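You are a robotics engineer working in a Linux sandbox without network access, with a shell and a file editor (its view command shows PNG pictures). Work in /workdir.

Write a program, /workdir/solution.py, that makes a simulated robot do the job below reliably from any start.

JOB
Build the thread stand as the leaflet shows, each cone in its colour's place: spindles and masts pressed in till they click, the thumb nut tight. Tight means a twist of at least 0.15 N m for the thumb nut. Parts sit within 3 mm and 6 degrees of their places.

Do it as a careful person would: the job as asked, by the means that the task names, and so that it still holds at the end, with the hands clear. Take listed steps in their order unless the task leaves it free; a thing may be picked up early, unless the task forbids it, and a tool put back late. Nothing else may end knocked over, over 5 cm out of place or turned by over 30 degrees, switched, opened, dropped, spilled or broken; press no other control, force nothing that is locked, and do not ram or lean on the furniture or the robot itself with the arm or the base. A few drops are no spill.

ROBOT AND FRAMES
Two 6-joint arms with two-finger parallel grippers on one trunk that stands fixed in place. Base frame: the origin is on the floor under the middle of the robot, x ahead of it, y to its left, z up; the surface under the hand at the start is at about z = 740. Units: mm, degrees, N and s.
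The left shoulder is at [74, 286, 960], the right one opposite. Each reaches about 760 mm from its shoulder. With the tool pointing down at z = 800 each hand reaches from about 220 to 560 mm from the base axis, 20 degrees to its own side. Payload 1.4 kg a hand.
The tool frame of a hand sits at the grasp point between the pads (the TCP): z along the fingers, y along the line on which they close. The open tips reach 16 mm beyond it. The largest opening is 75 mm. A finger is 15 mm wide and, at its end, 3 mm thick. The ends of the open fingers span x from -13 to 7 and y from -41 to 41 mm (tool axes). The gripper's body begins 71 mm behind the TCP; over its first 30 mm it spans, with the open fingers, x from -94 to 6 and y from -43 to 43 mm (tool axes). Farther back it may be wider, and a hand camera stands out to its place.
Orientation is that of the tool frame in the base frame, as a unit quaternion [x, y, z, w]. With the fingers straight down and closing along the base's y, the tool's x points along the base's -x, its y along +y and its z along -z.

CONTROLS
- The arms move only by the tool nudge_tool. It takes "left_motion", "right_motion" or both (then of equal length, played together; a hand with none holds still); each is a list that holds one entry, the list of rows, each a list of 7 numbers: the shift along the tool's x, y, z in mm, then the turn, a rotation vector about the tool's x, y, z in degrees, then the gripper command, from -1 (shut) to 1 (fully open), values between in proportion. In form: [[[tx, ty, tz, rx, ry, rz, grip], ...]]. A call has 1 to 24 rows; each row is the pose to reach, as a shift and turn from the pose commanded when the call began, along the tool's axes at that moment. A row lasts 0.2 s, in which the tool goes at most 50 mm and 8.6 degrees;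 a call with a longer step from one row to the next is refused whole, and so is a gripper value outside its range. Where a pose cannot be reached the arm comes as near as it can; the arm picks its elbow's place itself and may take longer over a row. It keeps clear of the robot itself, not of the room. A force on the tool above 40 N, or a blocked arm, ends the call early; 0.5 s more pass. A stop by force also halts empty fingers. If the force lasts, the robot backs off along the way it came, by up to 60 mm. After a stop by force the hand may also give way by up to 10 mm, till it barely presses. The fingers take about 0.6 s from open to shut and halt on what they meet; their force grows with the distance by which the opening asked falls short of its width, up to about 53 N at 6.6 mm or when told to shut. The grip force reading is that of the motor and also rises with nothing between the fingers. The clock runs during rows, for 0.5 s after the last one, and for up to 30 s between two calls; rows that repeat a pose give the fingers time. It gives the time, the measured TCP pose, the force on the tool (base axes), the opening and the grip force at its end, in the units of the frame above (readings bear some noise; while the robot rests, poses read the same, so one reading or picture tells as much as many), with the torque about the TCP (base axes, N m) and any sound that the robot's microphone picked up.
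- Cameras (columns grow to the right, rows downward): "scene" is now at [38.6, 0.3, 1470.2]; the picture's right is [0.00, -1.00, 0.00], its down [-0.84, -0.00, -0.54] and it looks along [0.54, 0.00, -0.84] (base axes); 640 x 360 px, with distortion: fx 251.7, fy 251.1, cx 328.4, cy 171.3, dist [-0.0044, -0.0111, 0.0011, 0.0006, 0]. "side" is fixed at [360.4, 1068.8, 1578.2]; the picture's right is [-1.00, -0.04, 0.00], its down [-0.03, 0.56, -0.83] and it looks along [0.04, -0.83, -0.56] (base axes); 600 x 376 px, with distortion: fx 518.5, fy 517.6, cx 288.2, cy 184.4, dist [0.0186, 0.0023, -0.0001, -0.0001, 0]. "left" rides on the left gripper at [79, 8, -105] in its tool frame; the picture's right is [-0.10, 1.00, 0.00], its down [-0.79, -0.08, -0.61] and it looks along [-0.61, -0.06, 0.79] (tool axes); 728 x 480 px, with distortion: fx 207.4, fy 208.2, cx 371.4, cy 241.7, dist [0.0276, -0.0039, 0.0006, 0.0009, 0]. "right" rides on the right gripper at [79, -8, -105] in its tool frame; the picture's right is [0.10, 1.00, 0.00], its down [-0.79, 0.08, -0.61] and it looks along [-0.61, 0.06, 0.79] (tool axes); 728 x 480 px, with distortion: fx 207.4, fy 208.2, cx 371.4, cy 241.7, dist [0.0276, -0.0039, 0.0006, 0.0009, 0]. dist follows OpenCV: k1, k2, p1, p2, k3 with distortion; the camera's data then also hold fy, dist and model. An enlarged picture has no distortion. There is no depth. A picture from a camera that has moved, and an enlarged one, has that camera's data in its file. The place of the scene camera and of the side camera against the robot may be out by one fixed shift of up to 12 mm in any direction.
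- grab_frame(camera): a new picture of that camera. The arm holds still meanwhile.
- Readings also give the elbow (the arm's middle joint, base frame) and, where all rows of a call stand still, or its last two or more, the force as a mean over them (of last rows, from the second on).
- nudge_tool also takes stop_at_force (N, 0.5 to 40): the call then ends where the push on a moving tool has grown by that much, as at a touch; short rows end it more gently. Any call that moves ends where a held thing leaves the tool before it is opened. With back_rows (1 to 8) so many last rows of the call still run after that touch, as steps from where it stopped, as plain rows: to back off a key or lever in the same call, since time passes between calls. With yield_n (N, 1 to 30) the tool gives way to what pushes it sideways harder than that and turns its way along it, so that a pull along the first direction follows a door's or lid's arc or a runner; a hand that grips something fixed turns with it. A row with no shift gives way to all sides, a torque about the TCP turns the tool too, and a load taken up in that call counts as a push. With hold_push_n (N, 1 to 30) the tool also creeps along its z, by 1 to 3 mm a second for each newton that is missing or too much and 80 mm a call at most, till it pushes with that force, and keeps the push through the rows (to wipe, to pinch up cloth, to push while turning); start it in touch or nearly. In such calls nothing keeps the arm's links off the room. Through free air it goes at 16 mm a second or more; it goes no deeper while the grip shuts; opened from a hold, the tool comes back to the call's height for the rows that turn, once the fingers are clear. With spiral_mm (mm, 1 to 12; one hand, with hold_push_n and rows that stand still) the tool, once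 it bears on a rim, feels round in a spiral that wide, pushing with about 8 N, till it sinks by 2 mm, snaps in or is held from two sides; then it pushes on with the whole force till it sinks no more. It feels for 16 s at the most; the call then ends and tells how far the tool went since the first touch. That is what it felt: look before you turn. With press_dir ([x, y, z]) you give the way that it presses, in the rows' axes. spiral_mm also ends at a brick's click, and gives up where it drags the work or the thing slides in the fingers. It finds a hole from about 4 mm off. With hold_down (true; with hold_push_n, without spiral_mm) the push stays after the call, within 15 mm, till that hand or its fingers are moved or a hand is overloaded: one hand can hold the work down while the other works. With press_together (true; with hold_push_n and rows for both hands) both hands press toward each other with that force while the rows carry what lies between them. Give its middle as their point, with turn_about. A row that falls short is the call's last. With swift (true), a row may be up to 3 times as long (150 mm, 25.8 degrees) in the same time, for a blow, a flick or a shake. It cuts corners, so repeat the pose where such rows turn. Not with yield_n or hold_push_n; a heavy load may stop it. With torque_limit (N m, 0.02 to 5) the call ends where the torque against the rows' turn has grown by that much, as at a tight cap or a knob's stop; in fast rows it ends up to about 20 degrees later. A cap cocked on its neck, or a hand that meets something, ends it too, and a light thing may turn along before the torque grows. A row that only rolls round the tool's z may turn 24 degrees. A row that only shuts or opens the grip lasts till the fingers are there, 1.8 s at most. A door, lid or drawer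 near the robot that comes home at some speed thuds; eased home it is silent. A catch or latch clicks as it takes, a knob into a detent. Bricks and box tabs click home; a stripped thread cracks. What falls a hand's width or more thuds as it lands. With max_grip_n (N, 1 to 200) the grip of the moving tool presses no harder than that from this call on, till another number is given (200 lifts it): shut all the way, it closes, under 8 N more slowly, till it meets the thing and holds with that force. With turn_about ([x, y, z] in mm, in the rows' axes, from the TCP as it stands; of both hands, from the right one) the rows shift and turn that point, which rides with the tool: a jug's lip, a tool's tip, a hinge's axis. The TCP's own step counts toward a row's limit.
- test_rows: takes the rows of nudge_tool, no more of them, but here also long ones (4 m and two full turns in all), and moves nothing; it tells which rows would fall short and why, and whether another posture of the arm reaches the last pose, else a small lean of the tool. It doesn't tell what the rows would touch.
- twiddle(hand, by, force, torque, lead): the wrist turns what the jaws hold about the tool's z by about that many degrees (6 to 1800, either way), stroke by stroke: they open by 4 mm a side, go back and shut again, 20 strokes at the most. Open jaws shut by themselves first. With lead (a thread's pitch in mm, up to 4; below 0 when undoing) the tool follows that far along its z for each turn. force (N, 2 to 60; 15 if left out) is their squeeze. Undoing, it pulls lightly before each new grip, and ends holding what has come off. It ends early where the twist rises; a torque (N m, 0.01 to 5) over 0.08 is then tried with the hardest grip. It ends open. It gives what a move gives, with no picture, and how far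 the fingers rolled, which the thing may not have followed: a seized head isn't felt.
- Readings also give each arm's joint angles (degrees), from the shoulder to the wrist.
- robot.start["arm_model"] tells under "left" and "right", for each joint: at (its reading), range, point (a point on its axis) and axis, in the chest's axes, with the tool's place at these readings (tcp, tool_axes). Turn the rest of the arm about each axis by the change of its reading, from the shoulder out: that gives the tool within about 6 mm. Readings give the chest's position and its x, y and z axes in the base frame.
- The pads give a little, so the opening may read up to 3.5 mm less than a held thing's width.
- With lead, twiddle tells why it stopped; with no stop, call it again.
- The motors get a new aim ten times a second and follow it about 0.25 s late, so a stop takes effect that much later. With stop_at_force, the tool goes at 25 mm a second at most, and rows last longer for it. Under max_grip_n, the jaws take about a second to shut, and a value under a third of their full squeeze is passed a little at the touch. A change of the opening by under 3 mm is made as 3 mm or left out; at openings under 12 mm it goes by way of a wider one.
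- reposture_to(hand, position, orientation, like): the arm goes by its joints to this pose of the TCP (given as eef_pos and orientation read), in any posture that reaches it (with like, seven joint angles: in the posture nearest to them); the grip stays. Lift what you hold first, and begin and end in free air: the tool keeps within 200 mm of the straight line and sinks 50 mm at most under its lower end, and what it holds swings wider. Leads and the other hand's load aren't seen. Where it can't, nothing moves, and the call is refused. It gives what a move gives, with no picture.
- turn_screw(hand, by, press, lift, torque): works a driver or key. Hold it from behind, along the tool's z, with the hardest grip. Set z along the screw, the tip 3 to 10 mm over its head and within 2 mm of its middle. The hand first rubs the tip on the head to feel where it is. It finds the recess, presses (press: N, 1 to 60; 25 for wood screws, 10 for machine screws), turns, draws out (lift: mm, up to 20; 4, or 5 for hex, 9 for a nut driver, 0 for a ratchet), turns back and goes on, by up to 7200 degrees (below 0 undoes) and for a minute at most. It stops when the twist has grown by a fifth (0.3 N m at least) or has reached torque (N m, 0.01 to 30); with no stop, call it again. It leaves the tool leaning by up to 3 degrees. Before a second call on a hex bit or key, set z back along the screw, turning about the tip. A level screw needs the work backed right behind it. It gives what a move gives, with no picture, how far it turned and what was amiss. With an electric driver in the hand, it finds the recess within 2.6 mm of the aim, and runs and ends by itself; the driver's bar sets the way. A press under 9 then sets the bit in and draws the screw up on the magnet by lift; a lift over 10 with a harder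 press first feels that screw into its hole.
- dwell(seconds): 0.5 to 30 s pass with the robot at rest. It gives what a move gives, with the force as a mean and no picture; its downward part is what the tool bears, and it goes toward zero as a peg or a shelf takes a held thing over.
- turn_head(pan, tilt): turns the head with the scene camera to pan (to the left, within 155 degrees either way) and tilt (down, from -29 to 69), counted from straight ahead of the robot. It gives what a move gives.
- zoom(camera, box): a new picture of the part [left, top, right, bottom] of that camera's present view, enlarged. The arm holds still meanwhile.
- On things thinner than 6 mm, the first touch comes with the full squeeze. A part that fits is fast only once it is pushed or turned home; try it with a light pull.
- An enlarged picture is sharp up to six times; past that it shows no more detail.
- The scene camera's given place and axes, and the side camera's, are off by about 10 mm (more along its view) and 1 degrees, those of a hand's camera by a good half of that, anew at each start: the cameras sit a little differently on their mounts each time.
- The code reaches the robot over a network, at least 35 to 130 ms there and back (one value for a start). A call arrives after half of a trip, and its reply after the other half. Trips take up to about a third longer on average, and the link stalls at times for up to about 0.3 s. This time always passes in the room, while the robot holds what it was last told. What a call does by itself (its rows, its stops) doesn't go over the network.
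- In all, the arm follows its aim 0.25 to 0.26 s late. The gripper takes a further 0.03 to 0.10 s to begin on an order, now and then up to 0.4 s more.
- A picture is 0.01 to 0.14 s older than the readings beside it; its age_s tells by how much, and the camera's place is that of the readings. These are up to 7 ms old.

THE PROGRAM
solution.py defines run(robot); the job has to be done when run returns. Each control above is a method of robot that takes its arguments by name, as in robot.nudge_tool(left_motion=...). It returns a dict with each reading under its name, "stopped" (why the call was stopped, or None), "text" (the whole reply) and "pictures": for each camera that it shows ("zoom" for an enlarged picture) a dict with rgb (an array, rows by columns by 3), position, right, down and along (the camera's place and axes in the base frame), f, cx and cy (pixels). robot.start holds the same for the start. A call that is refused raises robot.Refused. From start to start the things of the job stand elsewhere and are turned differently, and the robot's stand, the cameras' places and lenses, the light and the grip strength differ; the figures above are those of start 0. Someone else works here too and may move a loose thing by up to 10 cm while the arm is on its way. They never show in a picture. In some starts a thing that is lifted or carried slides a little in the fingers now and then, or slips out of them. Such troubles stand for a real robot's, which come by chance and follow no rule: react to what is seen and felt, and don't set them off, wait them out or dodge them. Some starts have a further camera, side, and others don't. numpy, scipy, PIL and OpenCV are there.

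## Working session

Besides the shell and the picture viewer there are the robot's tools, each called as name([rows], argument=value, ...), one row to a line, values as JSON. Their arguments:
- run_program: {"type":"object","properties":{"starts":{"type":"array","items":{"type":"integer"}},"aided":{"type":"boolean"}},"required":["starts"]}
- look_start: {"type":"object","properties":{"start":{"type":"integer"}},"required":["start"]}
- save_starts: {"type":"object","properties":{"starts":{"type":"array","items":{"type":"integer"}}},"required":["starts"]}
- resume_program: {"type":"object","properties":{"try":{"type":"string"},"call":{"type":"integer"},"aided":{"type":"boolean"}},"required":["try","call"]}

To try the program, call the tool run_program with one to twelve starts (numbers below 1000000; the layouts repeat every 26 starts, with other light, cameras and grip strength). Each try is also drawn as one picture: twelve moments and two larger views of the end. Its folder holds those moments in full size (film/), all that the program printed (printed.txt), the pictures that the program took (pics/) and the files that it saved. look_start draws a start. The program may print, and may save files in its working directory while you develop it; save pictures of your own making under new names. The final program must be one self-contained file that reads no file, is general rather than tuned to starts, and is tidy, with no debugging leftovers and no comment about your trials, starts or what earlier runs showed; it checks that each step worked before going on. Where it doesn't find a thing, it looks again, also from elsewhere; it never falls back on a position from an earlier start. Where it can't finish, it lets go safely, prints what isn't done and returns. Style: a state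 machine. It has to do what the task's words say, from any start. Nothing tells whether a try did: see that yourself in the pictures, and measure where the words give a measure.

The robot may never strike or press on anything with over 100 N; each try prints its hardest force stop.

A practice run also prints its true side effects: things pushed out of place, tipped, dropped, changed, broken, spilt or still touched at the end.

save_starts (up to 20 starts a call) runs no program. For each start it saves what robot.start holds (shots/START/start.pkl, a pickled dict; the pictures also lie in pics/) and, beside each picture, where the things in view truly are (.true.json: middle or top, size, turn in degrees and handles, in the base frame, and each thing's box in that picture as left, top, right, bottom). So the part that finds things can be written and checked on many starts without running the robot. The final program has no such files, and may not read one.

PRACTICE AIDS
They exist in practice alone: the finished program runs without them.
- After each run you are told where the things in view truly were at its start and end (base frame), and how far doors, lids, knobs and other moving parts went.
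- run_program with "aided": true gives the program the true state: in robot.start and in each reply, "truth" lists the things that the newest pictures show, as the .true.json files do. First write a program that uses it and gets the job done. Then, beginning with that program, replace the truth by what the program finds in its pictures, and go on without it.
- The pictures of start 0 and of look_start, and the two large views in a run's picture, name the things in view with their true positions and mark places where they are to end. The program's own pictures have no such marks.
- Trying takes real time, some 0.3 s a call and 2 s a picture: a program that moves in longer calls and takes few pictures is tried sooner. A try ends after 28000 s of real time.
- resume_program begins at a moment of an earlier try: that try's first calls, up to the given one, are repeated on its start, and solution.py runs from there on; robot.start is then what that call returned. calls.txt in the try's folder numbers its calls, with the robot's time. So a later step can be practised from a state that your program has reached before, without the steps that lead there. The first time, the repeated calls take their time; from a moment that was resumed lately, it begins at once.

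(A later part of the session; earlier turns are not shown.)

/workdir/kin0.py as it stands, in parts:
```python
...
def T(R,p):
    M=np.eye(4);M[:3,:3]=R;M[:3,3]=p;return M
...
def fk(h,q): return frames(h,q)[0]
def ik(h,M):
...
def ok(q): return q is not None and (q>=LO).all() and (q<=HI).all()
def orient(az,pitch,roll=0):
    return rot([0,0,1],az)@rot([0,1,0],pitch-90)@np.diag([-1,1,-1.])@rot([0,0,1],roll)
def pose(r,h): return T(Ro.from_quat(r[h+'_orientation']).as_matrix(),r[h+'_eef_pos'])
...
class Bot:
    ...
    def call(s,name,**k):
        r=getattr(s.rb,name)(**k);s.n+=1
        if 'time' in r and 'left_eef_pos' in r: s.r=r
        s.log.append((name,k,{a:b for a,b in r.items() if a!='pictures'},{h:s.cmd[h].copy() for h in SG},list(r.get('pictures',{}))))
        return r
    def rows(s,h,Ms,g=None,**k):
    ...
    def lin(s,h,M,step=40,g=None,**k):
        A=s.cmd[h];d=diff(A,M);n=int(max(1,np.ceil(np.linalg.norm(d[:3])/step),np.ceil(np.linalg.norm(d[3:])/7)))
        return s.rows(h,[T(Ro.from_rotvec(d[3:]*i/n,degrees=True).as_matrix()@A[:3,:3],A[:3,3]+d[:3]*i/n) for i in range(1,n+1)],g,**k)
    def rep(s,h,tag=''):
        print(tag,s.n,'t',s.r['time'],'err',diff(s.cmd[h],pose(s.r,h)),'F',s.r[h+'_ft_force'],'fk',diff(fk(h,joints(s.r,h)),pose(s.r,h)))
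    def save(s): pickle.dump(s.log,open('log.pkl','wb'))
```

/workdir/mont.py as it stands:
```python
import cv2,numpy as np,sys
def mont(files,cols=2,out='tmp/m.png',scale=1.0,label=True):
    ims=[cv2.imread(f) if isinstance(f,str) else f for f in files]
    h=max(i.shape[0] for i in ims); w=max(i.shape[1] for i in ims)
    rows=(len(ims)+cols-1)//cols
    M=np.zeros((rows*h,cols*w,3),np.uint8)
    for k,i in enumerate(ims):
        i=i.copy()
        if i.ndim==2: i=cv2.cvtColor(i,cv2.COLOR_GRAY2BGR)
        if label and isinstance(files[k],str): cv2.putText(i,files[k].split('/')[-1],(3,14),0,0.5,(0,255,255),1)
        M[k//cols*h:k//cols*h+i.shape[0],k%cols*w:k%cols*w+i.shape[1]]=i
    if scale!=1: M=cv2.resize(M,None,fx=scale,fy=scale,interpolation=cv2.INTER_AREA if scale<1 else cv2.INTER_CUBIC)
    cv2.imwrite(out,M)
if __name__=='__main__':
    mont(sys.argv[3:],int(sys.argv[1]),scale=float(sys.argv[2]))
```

run_program(starts=[1], aided=true)

```text
start 1: the program ran to its end; ended at 23 s after 25 calls; force stops 0; side effects: none; picture: runs/006_start1/film.png
truly, at the start (base frame, mm): cone dish middle [503.0, 395.0, 754.0], turned 61.0 degrees; cone holder middle [514.0, 306.0, 771.0], turned -113.0 degrees; navy thread cone middle [676.0, 207.0, 801.0], turned 72.0 degrees; cone dish middle [712.0, 342.0, 751.0], turned -7.0 degrees; cone holder middle [410.0, 318.0, 771.0], turned -15.0 degrees; pink thread cone middle [411.0, 186.0, 801.0], turned -107.0 degrees; cone dish middle [450.0, -99.0, 754.0], turned 82.0 degrees; cone holder middle [420.0, 400.0, 771.0], turned 134.0 degrees; yellow thread cone middle [597.0, 459.0, 792.0], turned -64.0 degrees; thread guide middle [630.0, -341.0, 757.0], turned -91.0 degrees;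 spacer collar middle [430.0, -365.0, 761.0], turned -90.0 degrees; spindle middle [430.0, -190.0, 802.0], turned -90.0 degrees; spindle middle [430.0, -245.0, 802.0], turned -90.0 degrees; spindle middle [430.0, -300.0, 802.0], turned -90.0 degrees; black mast middle [505.0, -200.0, 818.0], turned -90.0 degrees; silver mast middle [505.0, -275.0, 826.0], turned -90.0 degrees
truly, at the end (base frame, mm): cone dish middle [503.0, 395.0, 754.0], turned 61.0 degrees; cone holder middle [514.0, 306.0, 771.0], turned -113.0 degrees; navy thread cone middle [676.0, 207.0, 801.0], turned 72.0 degrees; cone dish middle [712.0, 342.0, 751.0], turned -7.0 degrees; cone holder middle [410.0, 318.0, 771.0], turned -15.0 degrees; pink thread cone middle [411.0, 186.0, 801.0], turned -108.0 degrees; cone dish middle [450.0, -99.0, 754.0], turned 81.0 degrees; cone holder middle [420.0, 400.0, 771.0], turned 134.0 degrees; yellow thread cone middle [597.0, 459.0, 792.0], turned -64.0 degrees; thread guide middle [630.0, -341.0, 757.0], turned -91.0 degrees; spacer collar middle [430.0, -365.0, 761.0], turned -90.0 degrees; spindle middle [430.0, -190.0, 802.0], turned -90.0 degrees; spindle middle [430.0, -245.0, 802.0], turned -90.0 degrees; spindle middle [430.0, -300.0, 802.0], turned -90.0 degrees; black mast middle [505.0, -200.0, 818.0], turned -90.0 degrees; silver mast middle [505.0, -275.0, 826.0], turned -90.0 degrees
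(450, -200, 980) 1 t 2.4 err [-2.9   0.8  -2.6   0.02  0.35  0.17] F [-3.2, -1.0, -0.1] fk [ 0.1   0.22  0.04 -0.01 -0.01 -0.04]
(560, 0, 900) 2 t 4.4 err [-0.8   0.3   4.    0.02  0.08  0.26] F [-7.6, -5.4, -2.3] fk [ 0.18  0.09  0.38  0.03 -0.05  0.09]
(612, 0, 830) 3 t 5.5 err [ 0.3   1.3   2.7  -0.17  0.08 -0.19] F [-6.6, -5.1, -0.9] fk [-0.32  0.36 -0.42  0.   -0.02  0.03]
(612, 0, 790) 4 t 6.3 err [ 1.3   1.9   3.2  -0.17 -0.03 -0.19] F [4.3, 2.6, 1.1] fk [-0.25  0.36  0.13 -0.05 -0.04  0.03]
31.9 60.3
 6 t 8.0 err [ 1.3  -0.    1.8  -0.3   0.23  0.12] F [0.3, -0.7, 0.9] fk [ 0.27 -0.59 -0.02 -0.04  0.01 -0.03]
(-10, 0, 0) 9 t 9.5 err [ 9.9   1.5   2.    0.31 -2.03  0.75] F [7.8, 4.3, 0.1] fk [ 0.23 -0.51  0.1  -0.02 -0.02 -0.06]
(-10, 0, 0) 11 t 10.9 err [15.2   0.5   1.6   0.35 -2.8   0.64] F [7.3, 2.1, 1.3] fk [-0.04 -0.59 -0.39 -0.11  0.12  0.  ]
(-10, 0, 0) 13 t 12.4 err [16.   -1.4   1.6   0.32 -2.9   0.13] F [8.2, 2.6, -1.1] fk [-0.15 -0.09 -0.48 -0.05  0.01 -0.1 ]
(0, -10, 0) 15 t 13.9 err [10.1  6.3  1.4  0.5 -2.8  1.2] F [1.1, -1.2, 0.4] fk [ 0.09 -0.16  0.19  0.01 -0.    0.09]
(0, -10, 0) 17 t 15.4 err [ 8.1  12.3   2.1   0.58 -2.65  1.6 ] F [9.9, 7.3, 0.4] fk [-0.24  0.14  0.12 -0.01  0.05  0.02]
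(0, 0, 10) 19 t 16.8 err [ 5.5  10.8  -7.9   0.43 -2.03  1.66] F [5.7, 5.5, -3.1] fk [ 0.35 -0.08  0.09 -0.   -0.09  0.08]
(0, 0, 10) 21 t 18.3 err [ -0.1    7.5  -17.3    0.2   -0.28   1.32] F [3.9, 4.5, -2.6] fk [-0.19  0.55  0.13 -0.01 -0.03  0.16]
```

```bash
cd /workdir; python3 mont.py 3 0.8 runs/006_start1/pics/0[0-9][0-9]_zoom.png runs/006_start1/pics/00[1-9]_right.png
```

```text
(no output)
```

View /workdir/tmp/m.png

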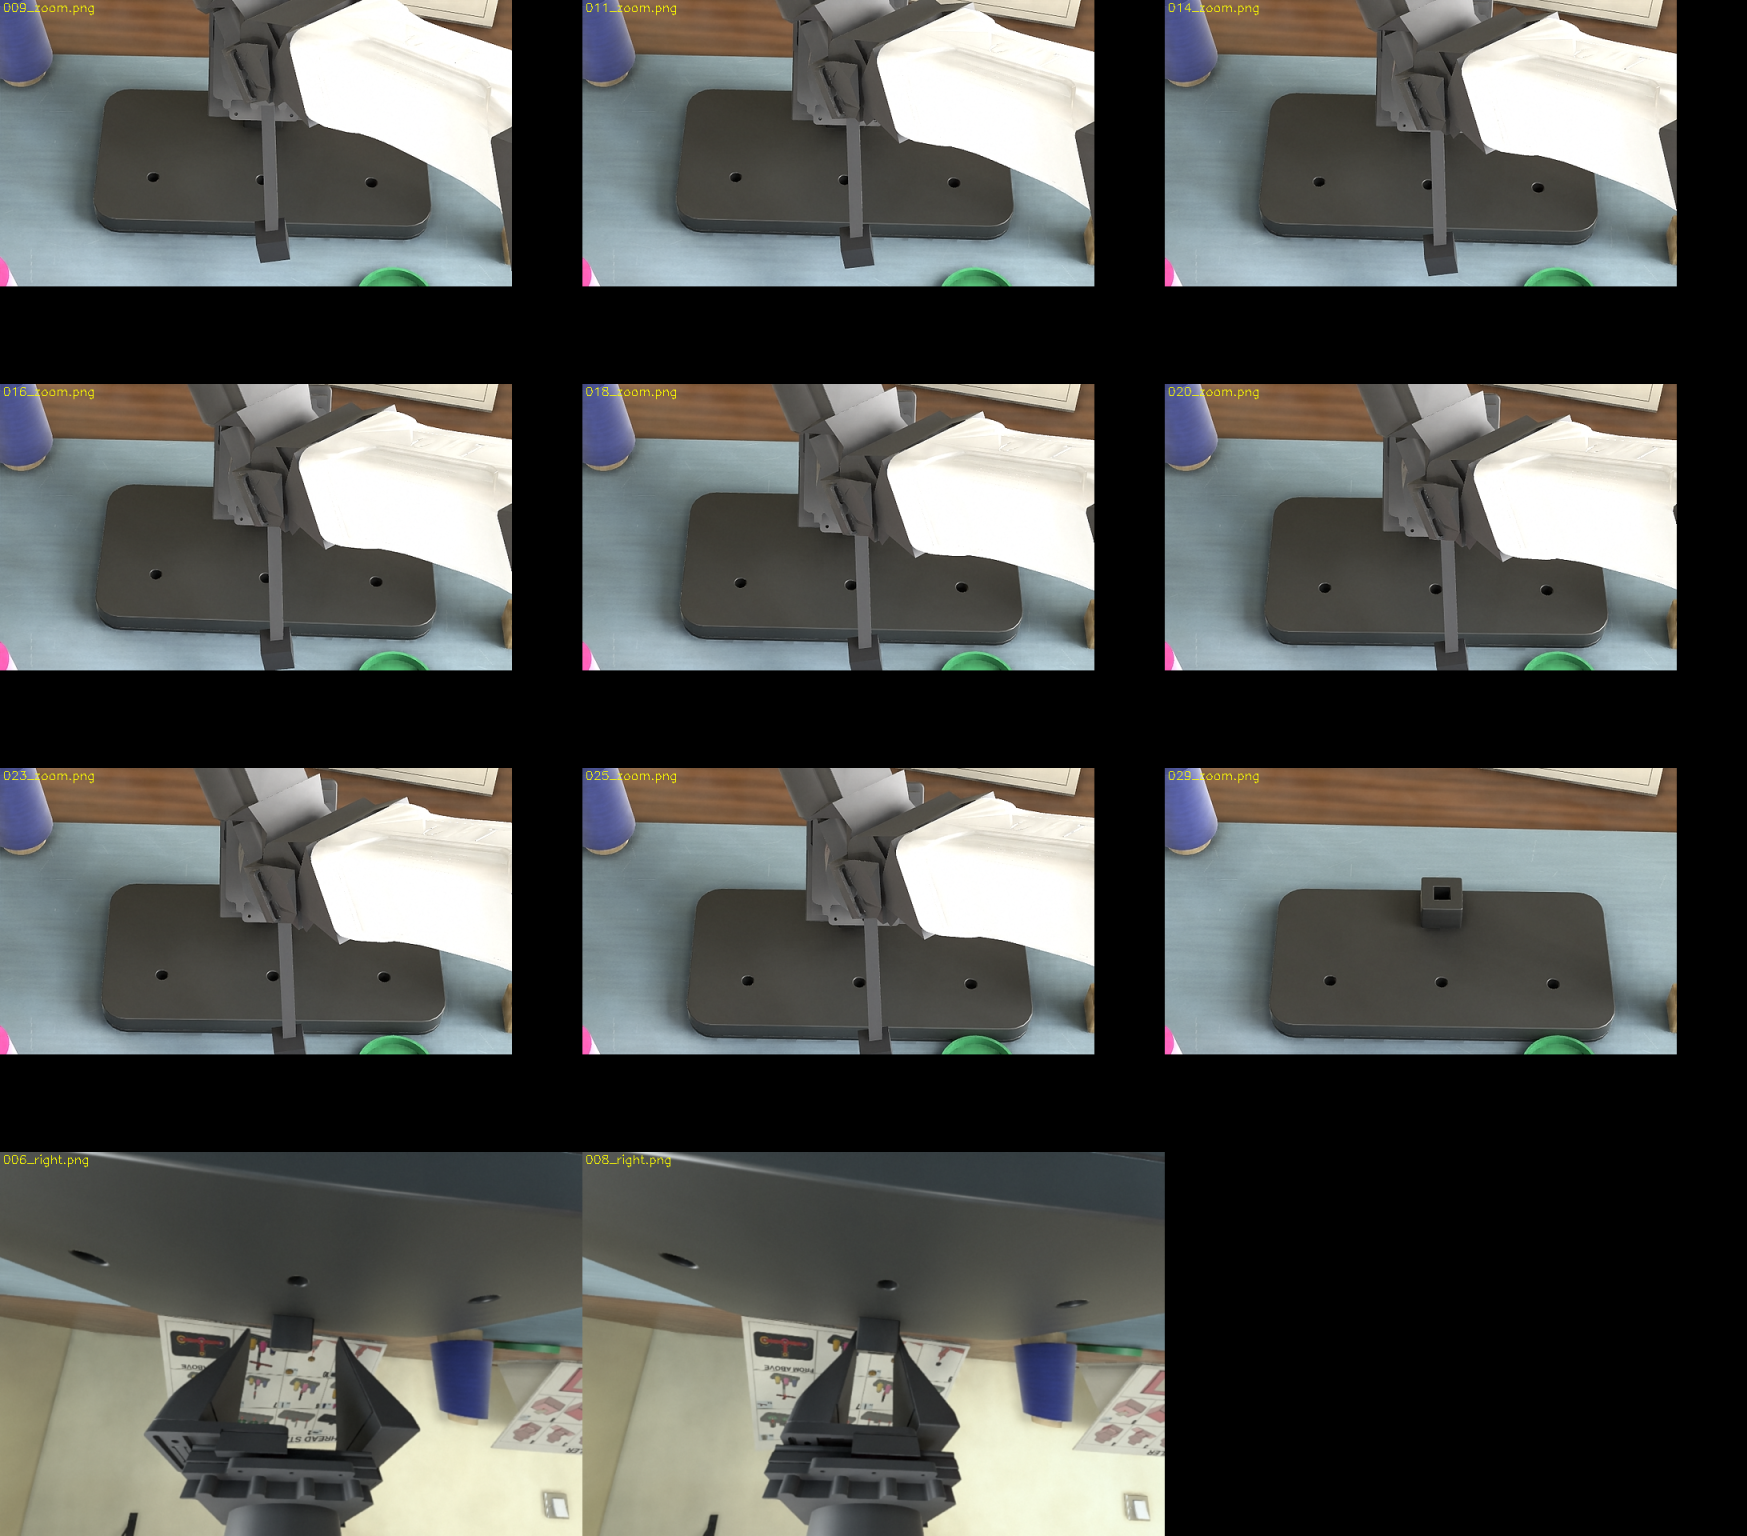

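```bash
cd /workdir; cat >> kin0.py <<'E'
def project(p,X):
    import cv2
    X=np.atleast_2d(X)-p['position']
    c=np.stack([X@p['right'],X@p['down'],X@p['along']],1)
    K=np.array([[p['f'],0,p['cx']],[0,p.get('fy',p['f']),p['cy']],[0,0,1.]])
    return cv2.projectPoints(c,np.zeros(3),np.zeros(3),K,np.array(p.get('dist',[0]*5),float))[0][:,0],c[:,2]
def zoomat(b,cam,p,X,size):
    (uv,),(d,)=project(p,np.array(X,float));H,W=p['rgb'].shape[:2]
    hh=min(p['f']*size/d/2,H/2);hw=hh*W/H
    u=np.clip(uv[0],hw,W-hw);v=np.clip(uv[1],hh,H-hh)
    return b.call('zoom',camera=cam,box=[float(u-hw),float(v-hh),float(u+hw),float(v+hh)])
def jmove(b,h,M,g=None):
    q0=ik(h,b.cmd[h]);q1=ik(h,M);assert ok(q1),(h,q1)
    for n in range(1,200):
        Ms=[fk(h,q0+(q1-q0)*i/n) for i in range(n+1)]
        if all(np.linalg.norm(d[:3])<42 and np.linalg.norm(d[3:])<7.5 for d in map(diff,Ms,Ms[1:])): break
    return b.rows(h,Ms[1:]+Ms[-1:],g)
E
cat > solution.py <<'E'
import sys,os,time
sys.path.insert(0,'/workdir')
from kin0 import *
def run(robot):
    b=Bot(robot);t0=time.time()
    sc=robot.start['pictures']['scene']
    for X,s in [((560,0,760),170),((470,-260,800),200),((620,-350,760),150),((450,350,760),200),((370,-400,750),100),((700,-400,750),100),((370,400,750),100),((700,400,750),100)]: zoomat(b,'scene',sc,X,s)
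    print('t',time.time()-t0)
    def view(h,p,az,t,zs,roll=0):
        jmove(b,h,T(orient(az,t,roll),p));b.rep(h,p)
        pic=b.call('grab_frame',camera=h)['pictures'][h]
        for X,s in zs: zoomat(b,h,pic,X,s)
    view('right',(330,-300,900),0,55,[((430,-245,800),130),((505,-240,820),190),((430,-365,760),50)])
    view('right',(440,-420,850),30,48,[((430,-365,760),50),((553,-385,755),50),((630,-341,757),160)])
    jmove(b,'right',T(orient(0,70),(440,-420,960)))
    view('right',(600,-340,950),0,62,[((630,-341,757),160),((553,-385,755),50),((505,-275,895),50),((505,-200,884),50)])
    view('right',(560,-100,950),20,55,[((560,0,760),200),((615,0,790),70),((450,-99,755),80)])
    view('left',(400,330,900),0,70,[((410,318,770),80),((503,395,755),80),((514,306,770),80),((411,186,800),150)])
    view('left',(530,250,920),-20,50,[((560,0,760),200),((676,207,800),140)])
    view('left',(560,100,880),-25,45,[((560,0,760),200),((615,0,790),70)])
    print('t',time.time()-t0)
    jmove(b,'left',T(orient(0,70),(400,330,950)))
    h='right'
    for p,az,t in [((560,0,900),0,45),((612,0,830),0,45),((612,0,792),0,45)]:
        r=b.lin(h,T(orient(az,t),p));b.rep(h,p)
    r=b.rows(h,[b.cmd[h]]*3,g=-1)
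    M=b.cmd[h].copy();M[:3,3]+=(-15,90,0)
    b.lin(h,M,step=4);b.rep(h)
    b.cmd[h]=b.cmd[h]; b.lin(h,pose(b.r,h))
    b.rows(h,[b.cmd[h]]*3,g=1)
    b.lin(h,T(orient(20,50),(560,40,900)))
    b.lin(h,T(orient(20,60),(450,-200,980)))
    zoomat(b,'scene',sc,(560,0,760),300)
    b.save()
E
```

```text
(no output)
```

run_program(starts=[1], aided=true)

```text
start 1: the program ran to its end; ended at 35 s after 55 calls; force stops 0; side effects: none; picture: runs/007_start1/film.png
truly, at the start (base frame, mm): cone dish middle [503.0, 395.0, 754.0], turned 61.0 degrees; cone holder middle [514.0, 306.0, 771.0], turned -113.0 degrees; navy thread cone middle [676.0, 207.0, 801.0], turned 72.0 degrees; cone dish middle [712.0, 342.0, 751.0], turned -7.0 degrees; cone holder middle [410.0, 318.0, 771.0], turned -15.0 degrees; pink thread cone middle [411.0, 186.0, 801.0], turned -107.0 degrees; cone dish middle [450.0, -99.0, 754.0], turned 82.0 degrees; cone holder middle [420.0, 400.0, 771.0], turned 134.0 degrees; yellow thread cone middle [597.0, 459.0, 792.0], turned -64.0 degrees; thread guide middle [630.0, -341.0, 757.0], turned -91.0 degrees; spacer collar middle [430.0, -365.0, 761.0], turned -90.0 degrees; spindle middle [430.0, -190.0, 802.0], turned -90.0 degrees; spindle middle [430.0, -245.0, 802.0], turned -90.0 degrees; spindle middle [430.0, -300.0, 802.0], turned -90.0 degrees; black mast middle [505.0, -200.0, 818.0], turned -90.0 degrees; silver mast middle [505.0, -275.0, 826.0], turned -90.0 degrees
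truly, at the end (base frame, mm): cone dish middle [503.0, 395.0, 754.0], turned 61.0 degrees; cone holder middle [514.0, 306.0, 771.0], turned -113.0 degrees; navy thread cone middle [676.0, 207.0, 801.0], turned 72.0 degrees; cone dish middle [712.0, 342.0, 751.0], turned -7.0 degrees; cone holder middle [410.0, 318.0, 771.0], turned -15.0 degrees; pink thread cone middle [411.0, 186.0, 801.0], turned -108.0 degrees; cone dish middle [450.0, -99.0, 754.0], turned 81.0 degrees; cone holder middle [420.0, 400.0, 771.0], turned 134.0 degrees; yellow thread cone middle [597.0, 459.0, 792.0], turned -64.0 degrees; thread guide middle [630.0, -341.0, 757.0], turned -91.0 degrees; spacer collar middle [430.0, -365.0, 761.0], turned -90.0 degrees; spindle middle [430.0, -190.0, 802.0], turned -90.0 degrees; spindle middle [430.0, -245.0, 802.0], turned -90.0 degrees; spindle middle [430.0, -300.0, 802.0], turned -90.0 degrees; black mast middle [505.0, -200.0, 818.0], turned -90.0 degrees; silver mast middle [505.0, -275.0, 826.0], turned -90.0 degrees
t 2.2392194271087646
(330, -300, 900) 9 t 2.6 err [-0.8  -0.1   1.2   0.04  0.31  0.25] F [1.9, -0.1, 1.5] fk [ 0.    0.02  0.04  0.05  0.01 -0.01]
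(440, -420, 850) 14 t 4.7 err [ 0.9   0.1   2.2  -0.25  0.22 -0.39] F [-0.8, 0.3, 0.6] fk [-0.02  0.12 -0.33 -0.    0.01 -0.02]
(600, -340, 950) 20 t 8.8 err [ 1.5   1.   -1.7   0.31 -0.02  0.19] F [-3.4, 0.8, -0.8] fk [-0.07 -0.29 -0.4   0.07  0.08  0.04]
(560, -100, 950) 26 t 11.2 err [-1.8  -1.2  -5.1   0.01  0.38  0.07] F [1.8, 0.8, 0.8] fk [ 0.26  0.12  0.23 -0.02 -0.05  0.  ]
(400, 330, 900) 31 t 13.5 err [-1.    2.8   3.8  -0.04 -0.04  0.23] F [0.6, 0.1, 0.4] fk [ 0.16 -0.16 -0.03 -0.07  0.05  0.05]
(530, 250, 920) 37 t 15.6 err [1.7  3.4  1.3  0.08 0.1  0.29] F [-5.5, 1.6, -1.5] fk [-0.   -0.09  0.1   0.07  0.    0.03]
(560, 100, 880) 41 t 17.4 err [-0.7   1.9   2.1   0.04  0.06 -0.12] F [-1.4, 0.7, 0.9] fk [ 0.05  0.17  0.3  -0.   -0.06 -0.02]
t 19.60497546195984
(560, 0, 900) 46 t 21.6 err [-1.5   2.3   3.1   0.27 -0.18  0.24] F [4.4, 3.8, 1.3] fk [-0.08  0.1  -0.22  0.03 -0.02  0.08]
(612, 0, 830) 47 t 22.8 err [-1.9  -0.9  -1.1  -0.17  0.23 -0.19] F [-6.0, -3.9, 0.5] fk [ 0.3  -0.35 -0.47 -0.06  0.09 -0.04]
(612, 0, 792) 48 t 23.6 err [-0.3   1.4   2.1   0.19 -0.18 -0.17] F [5.5, 4.8, -1.3] fk [ 0.11 -0.18 -0.01  0.15  0.06 -0.05]
 50 t 29.3 err [ 12.8  -70.    -0.7   -3.81   1.89  -3.69] F [-3.2, -8.9, 2.5] fk [-0.05 -0.65 -0.44 -0.19  0.11 -0.07]
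```

```bash
cd /workdir; ls runs/007_start1/pics/*png | xargs -n1 basename | tr '\n' ' '
```

```text
000_left.png 000_right.png 000_scene.png 000_side.png 001_zoom.png 002_zoom.png 003_zoom.png 004_zoom.png 005_zoom.png 006_zoom.png 007_zoom.png 008_zoom.png 010_right.png 011_zoom.png 012_zoom.png 013_zoom.png 015_right.png 016_zoom.png 017_zoom.png 018_zoom.png 022_right.png 023_zoom.png 024_zoom.png 025_zoom.png 026_zoom.png 029_right.png 030_zoom.png 031_zoom.png 032_zoom.png 034_left.png 035_zoom.png 036_zoom.png 037_zoom.png 038_zoom.png 040_left.png 041_zoom.png 042_zoom.png 045_left.png 046_zoom.png 047_zoom.png 061_zoom.png 
```

```bash
cd /workdir/runs/007_start1/pics; cd /workdir; P=runs/007_start1/pics; python3 - <<'E'
from mont import *
P='runs/007_start1/pics/'
mont([cv2.imread(P+f'{i:03d}_zoom.png')[::-1,::-1] for i in (11,12,13,17,23,25,26,31,35,36,38,47)],3,scale=0.85)
E
```

```text
(no output)
```

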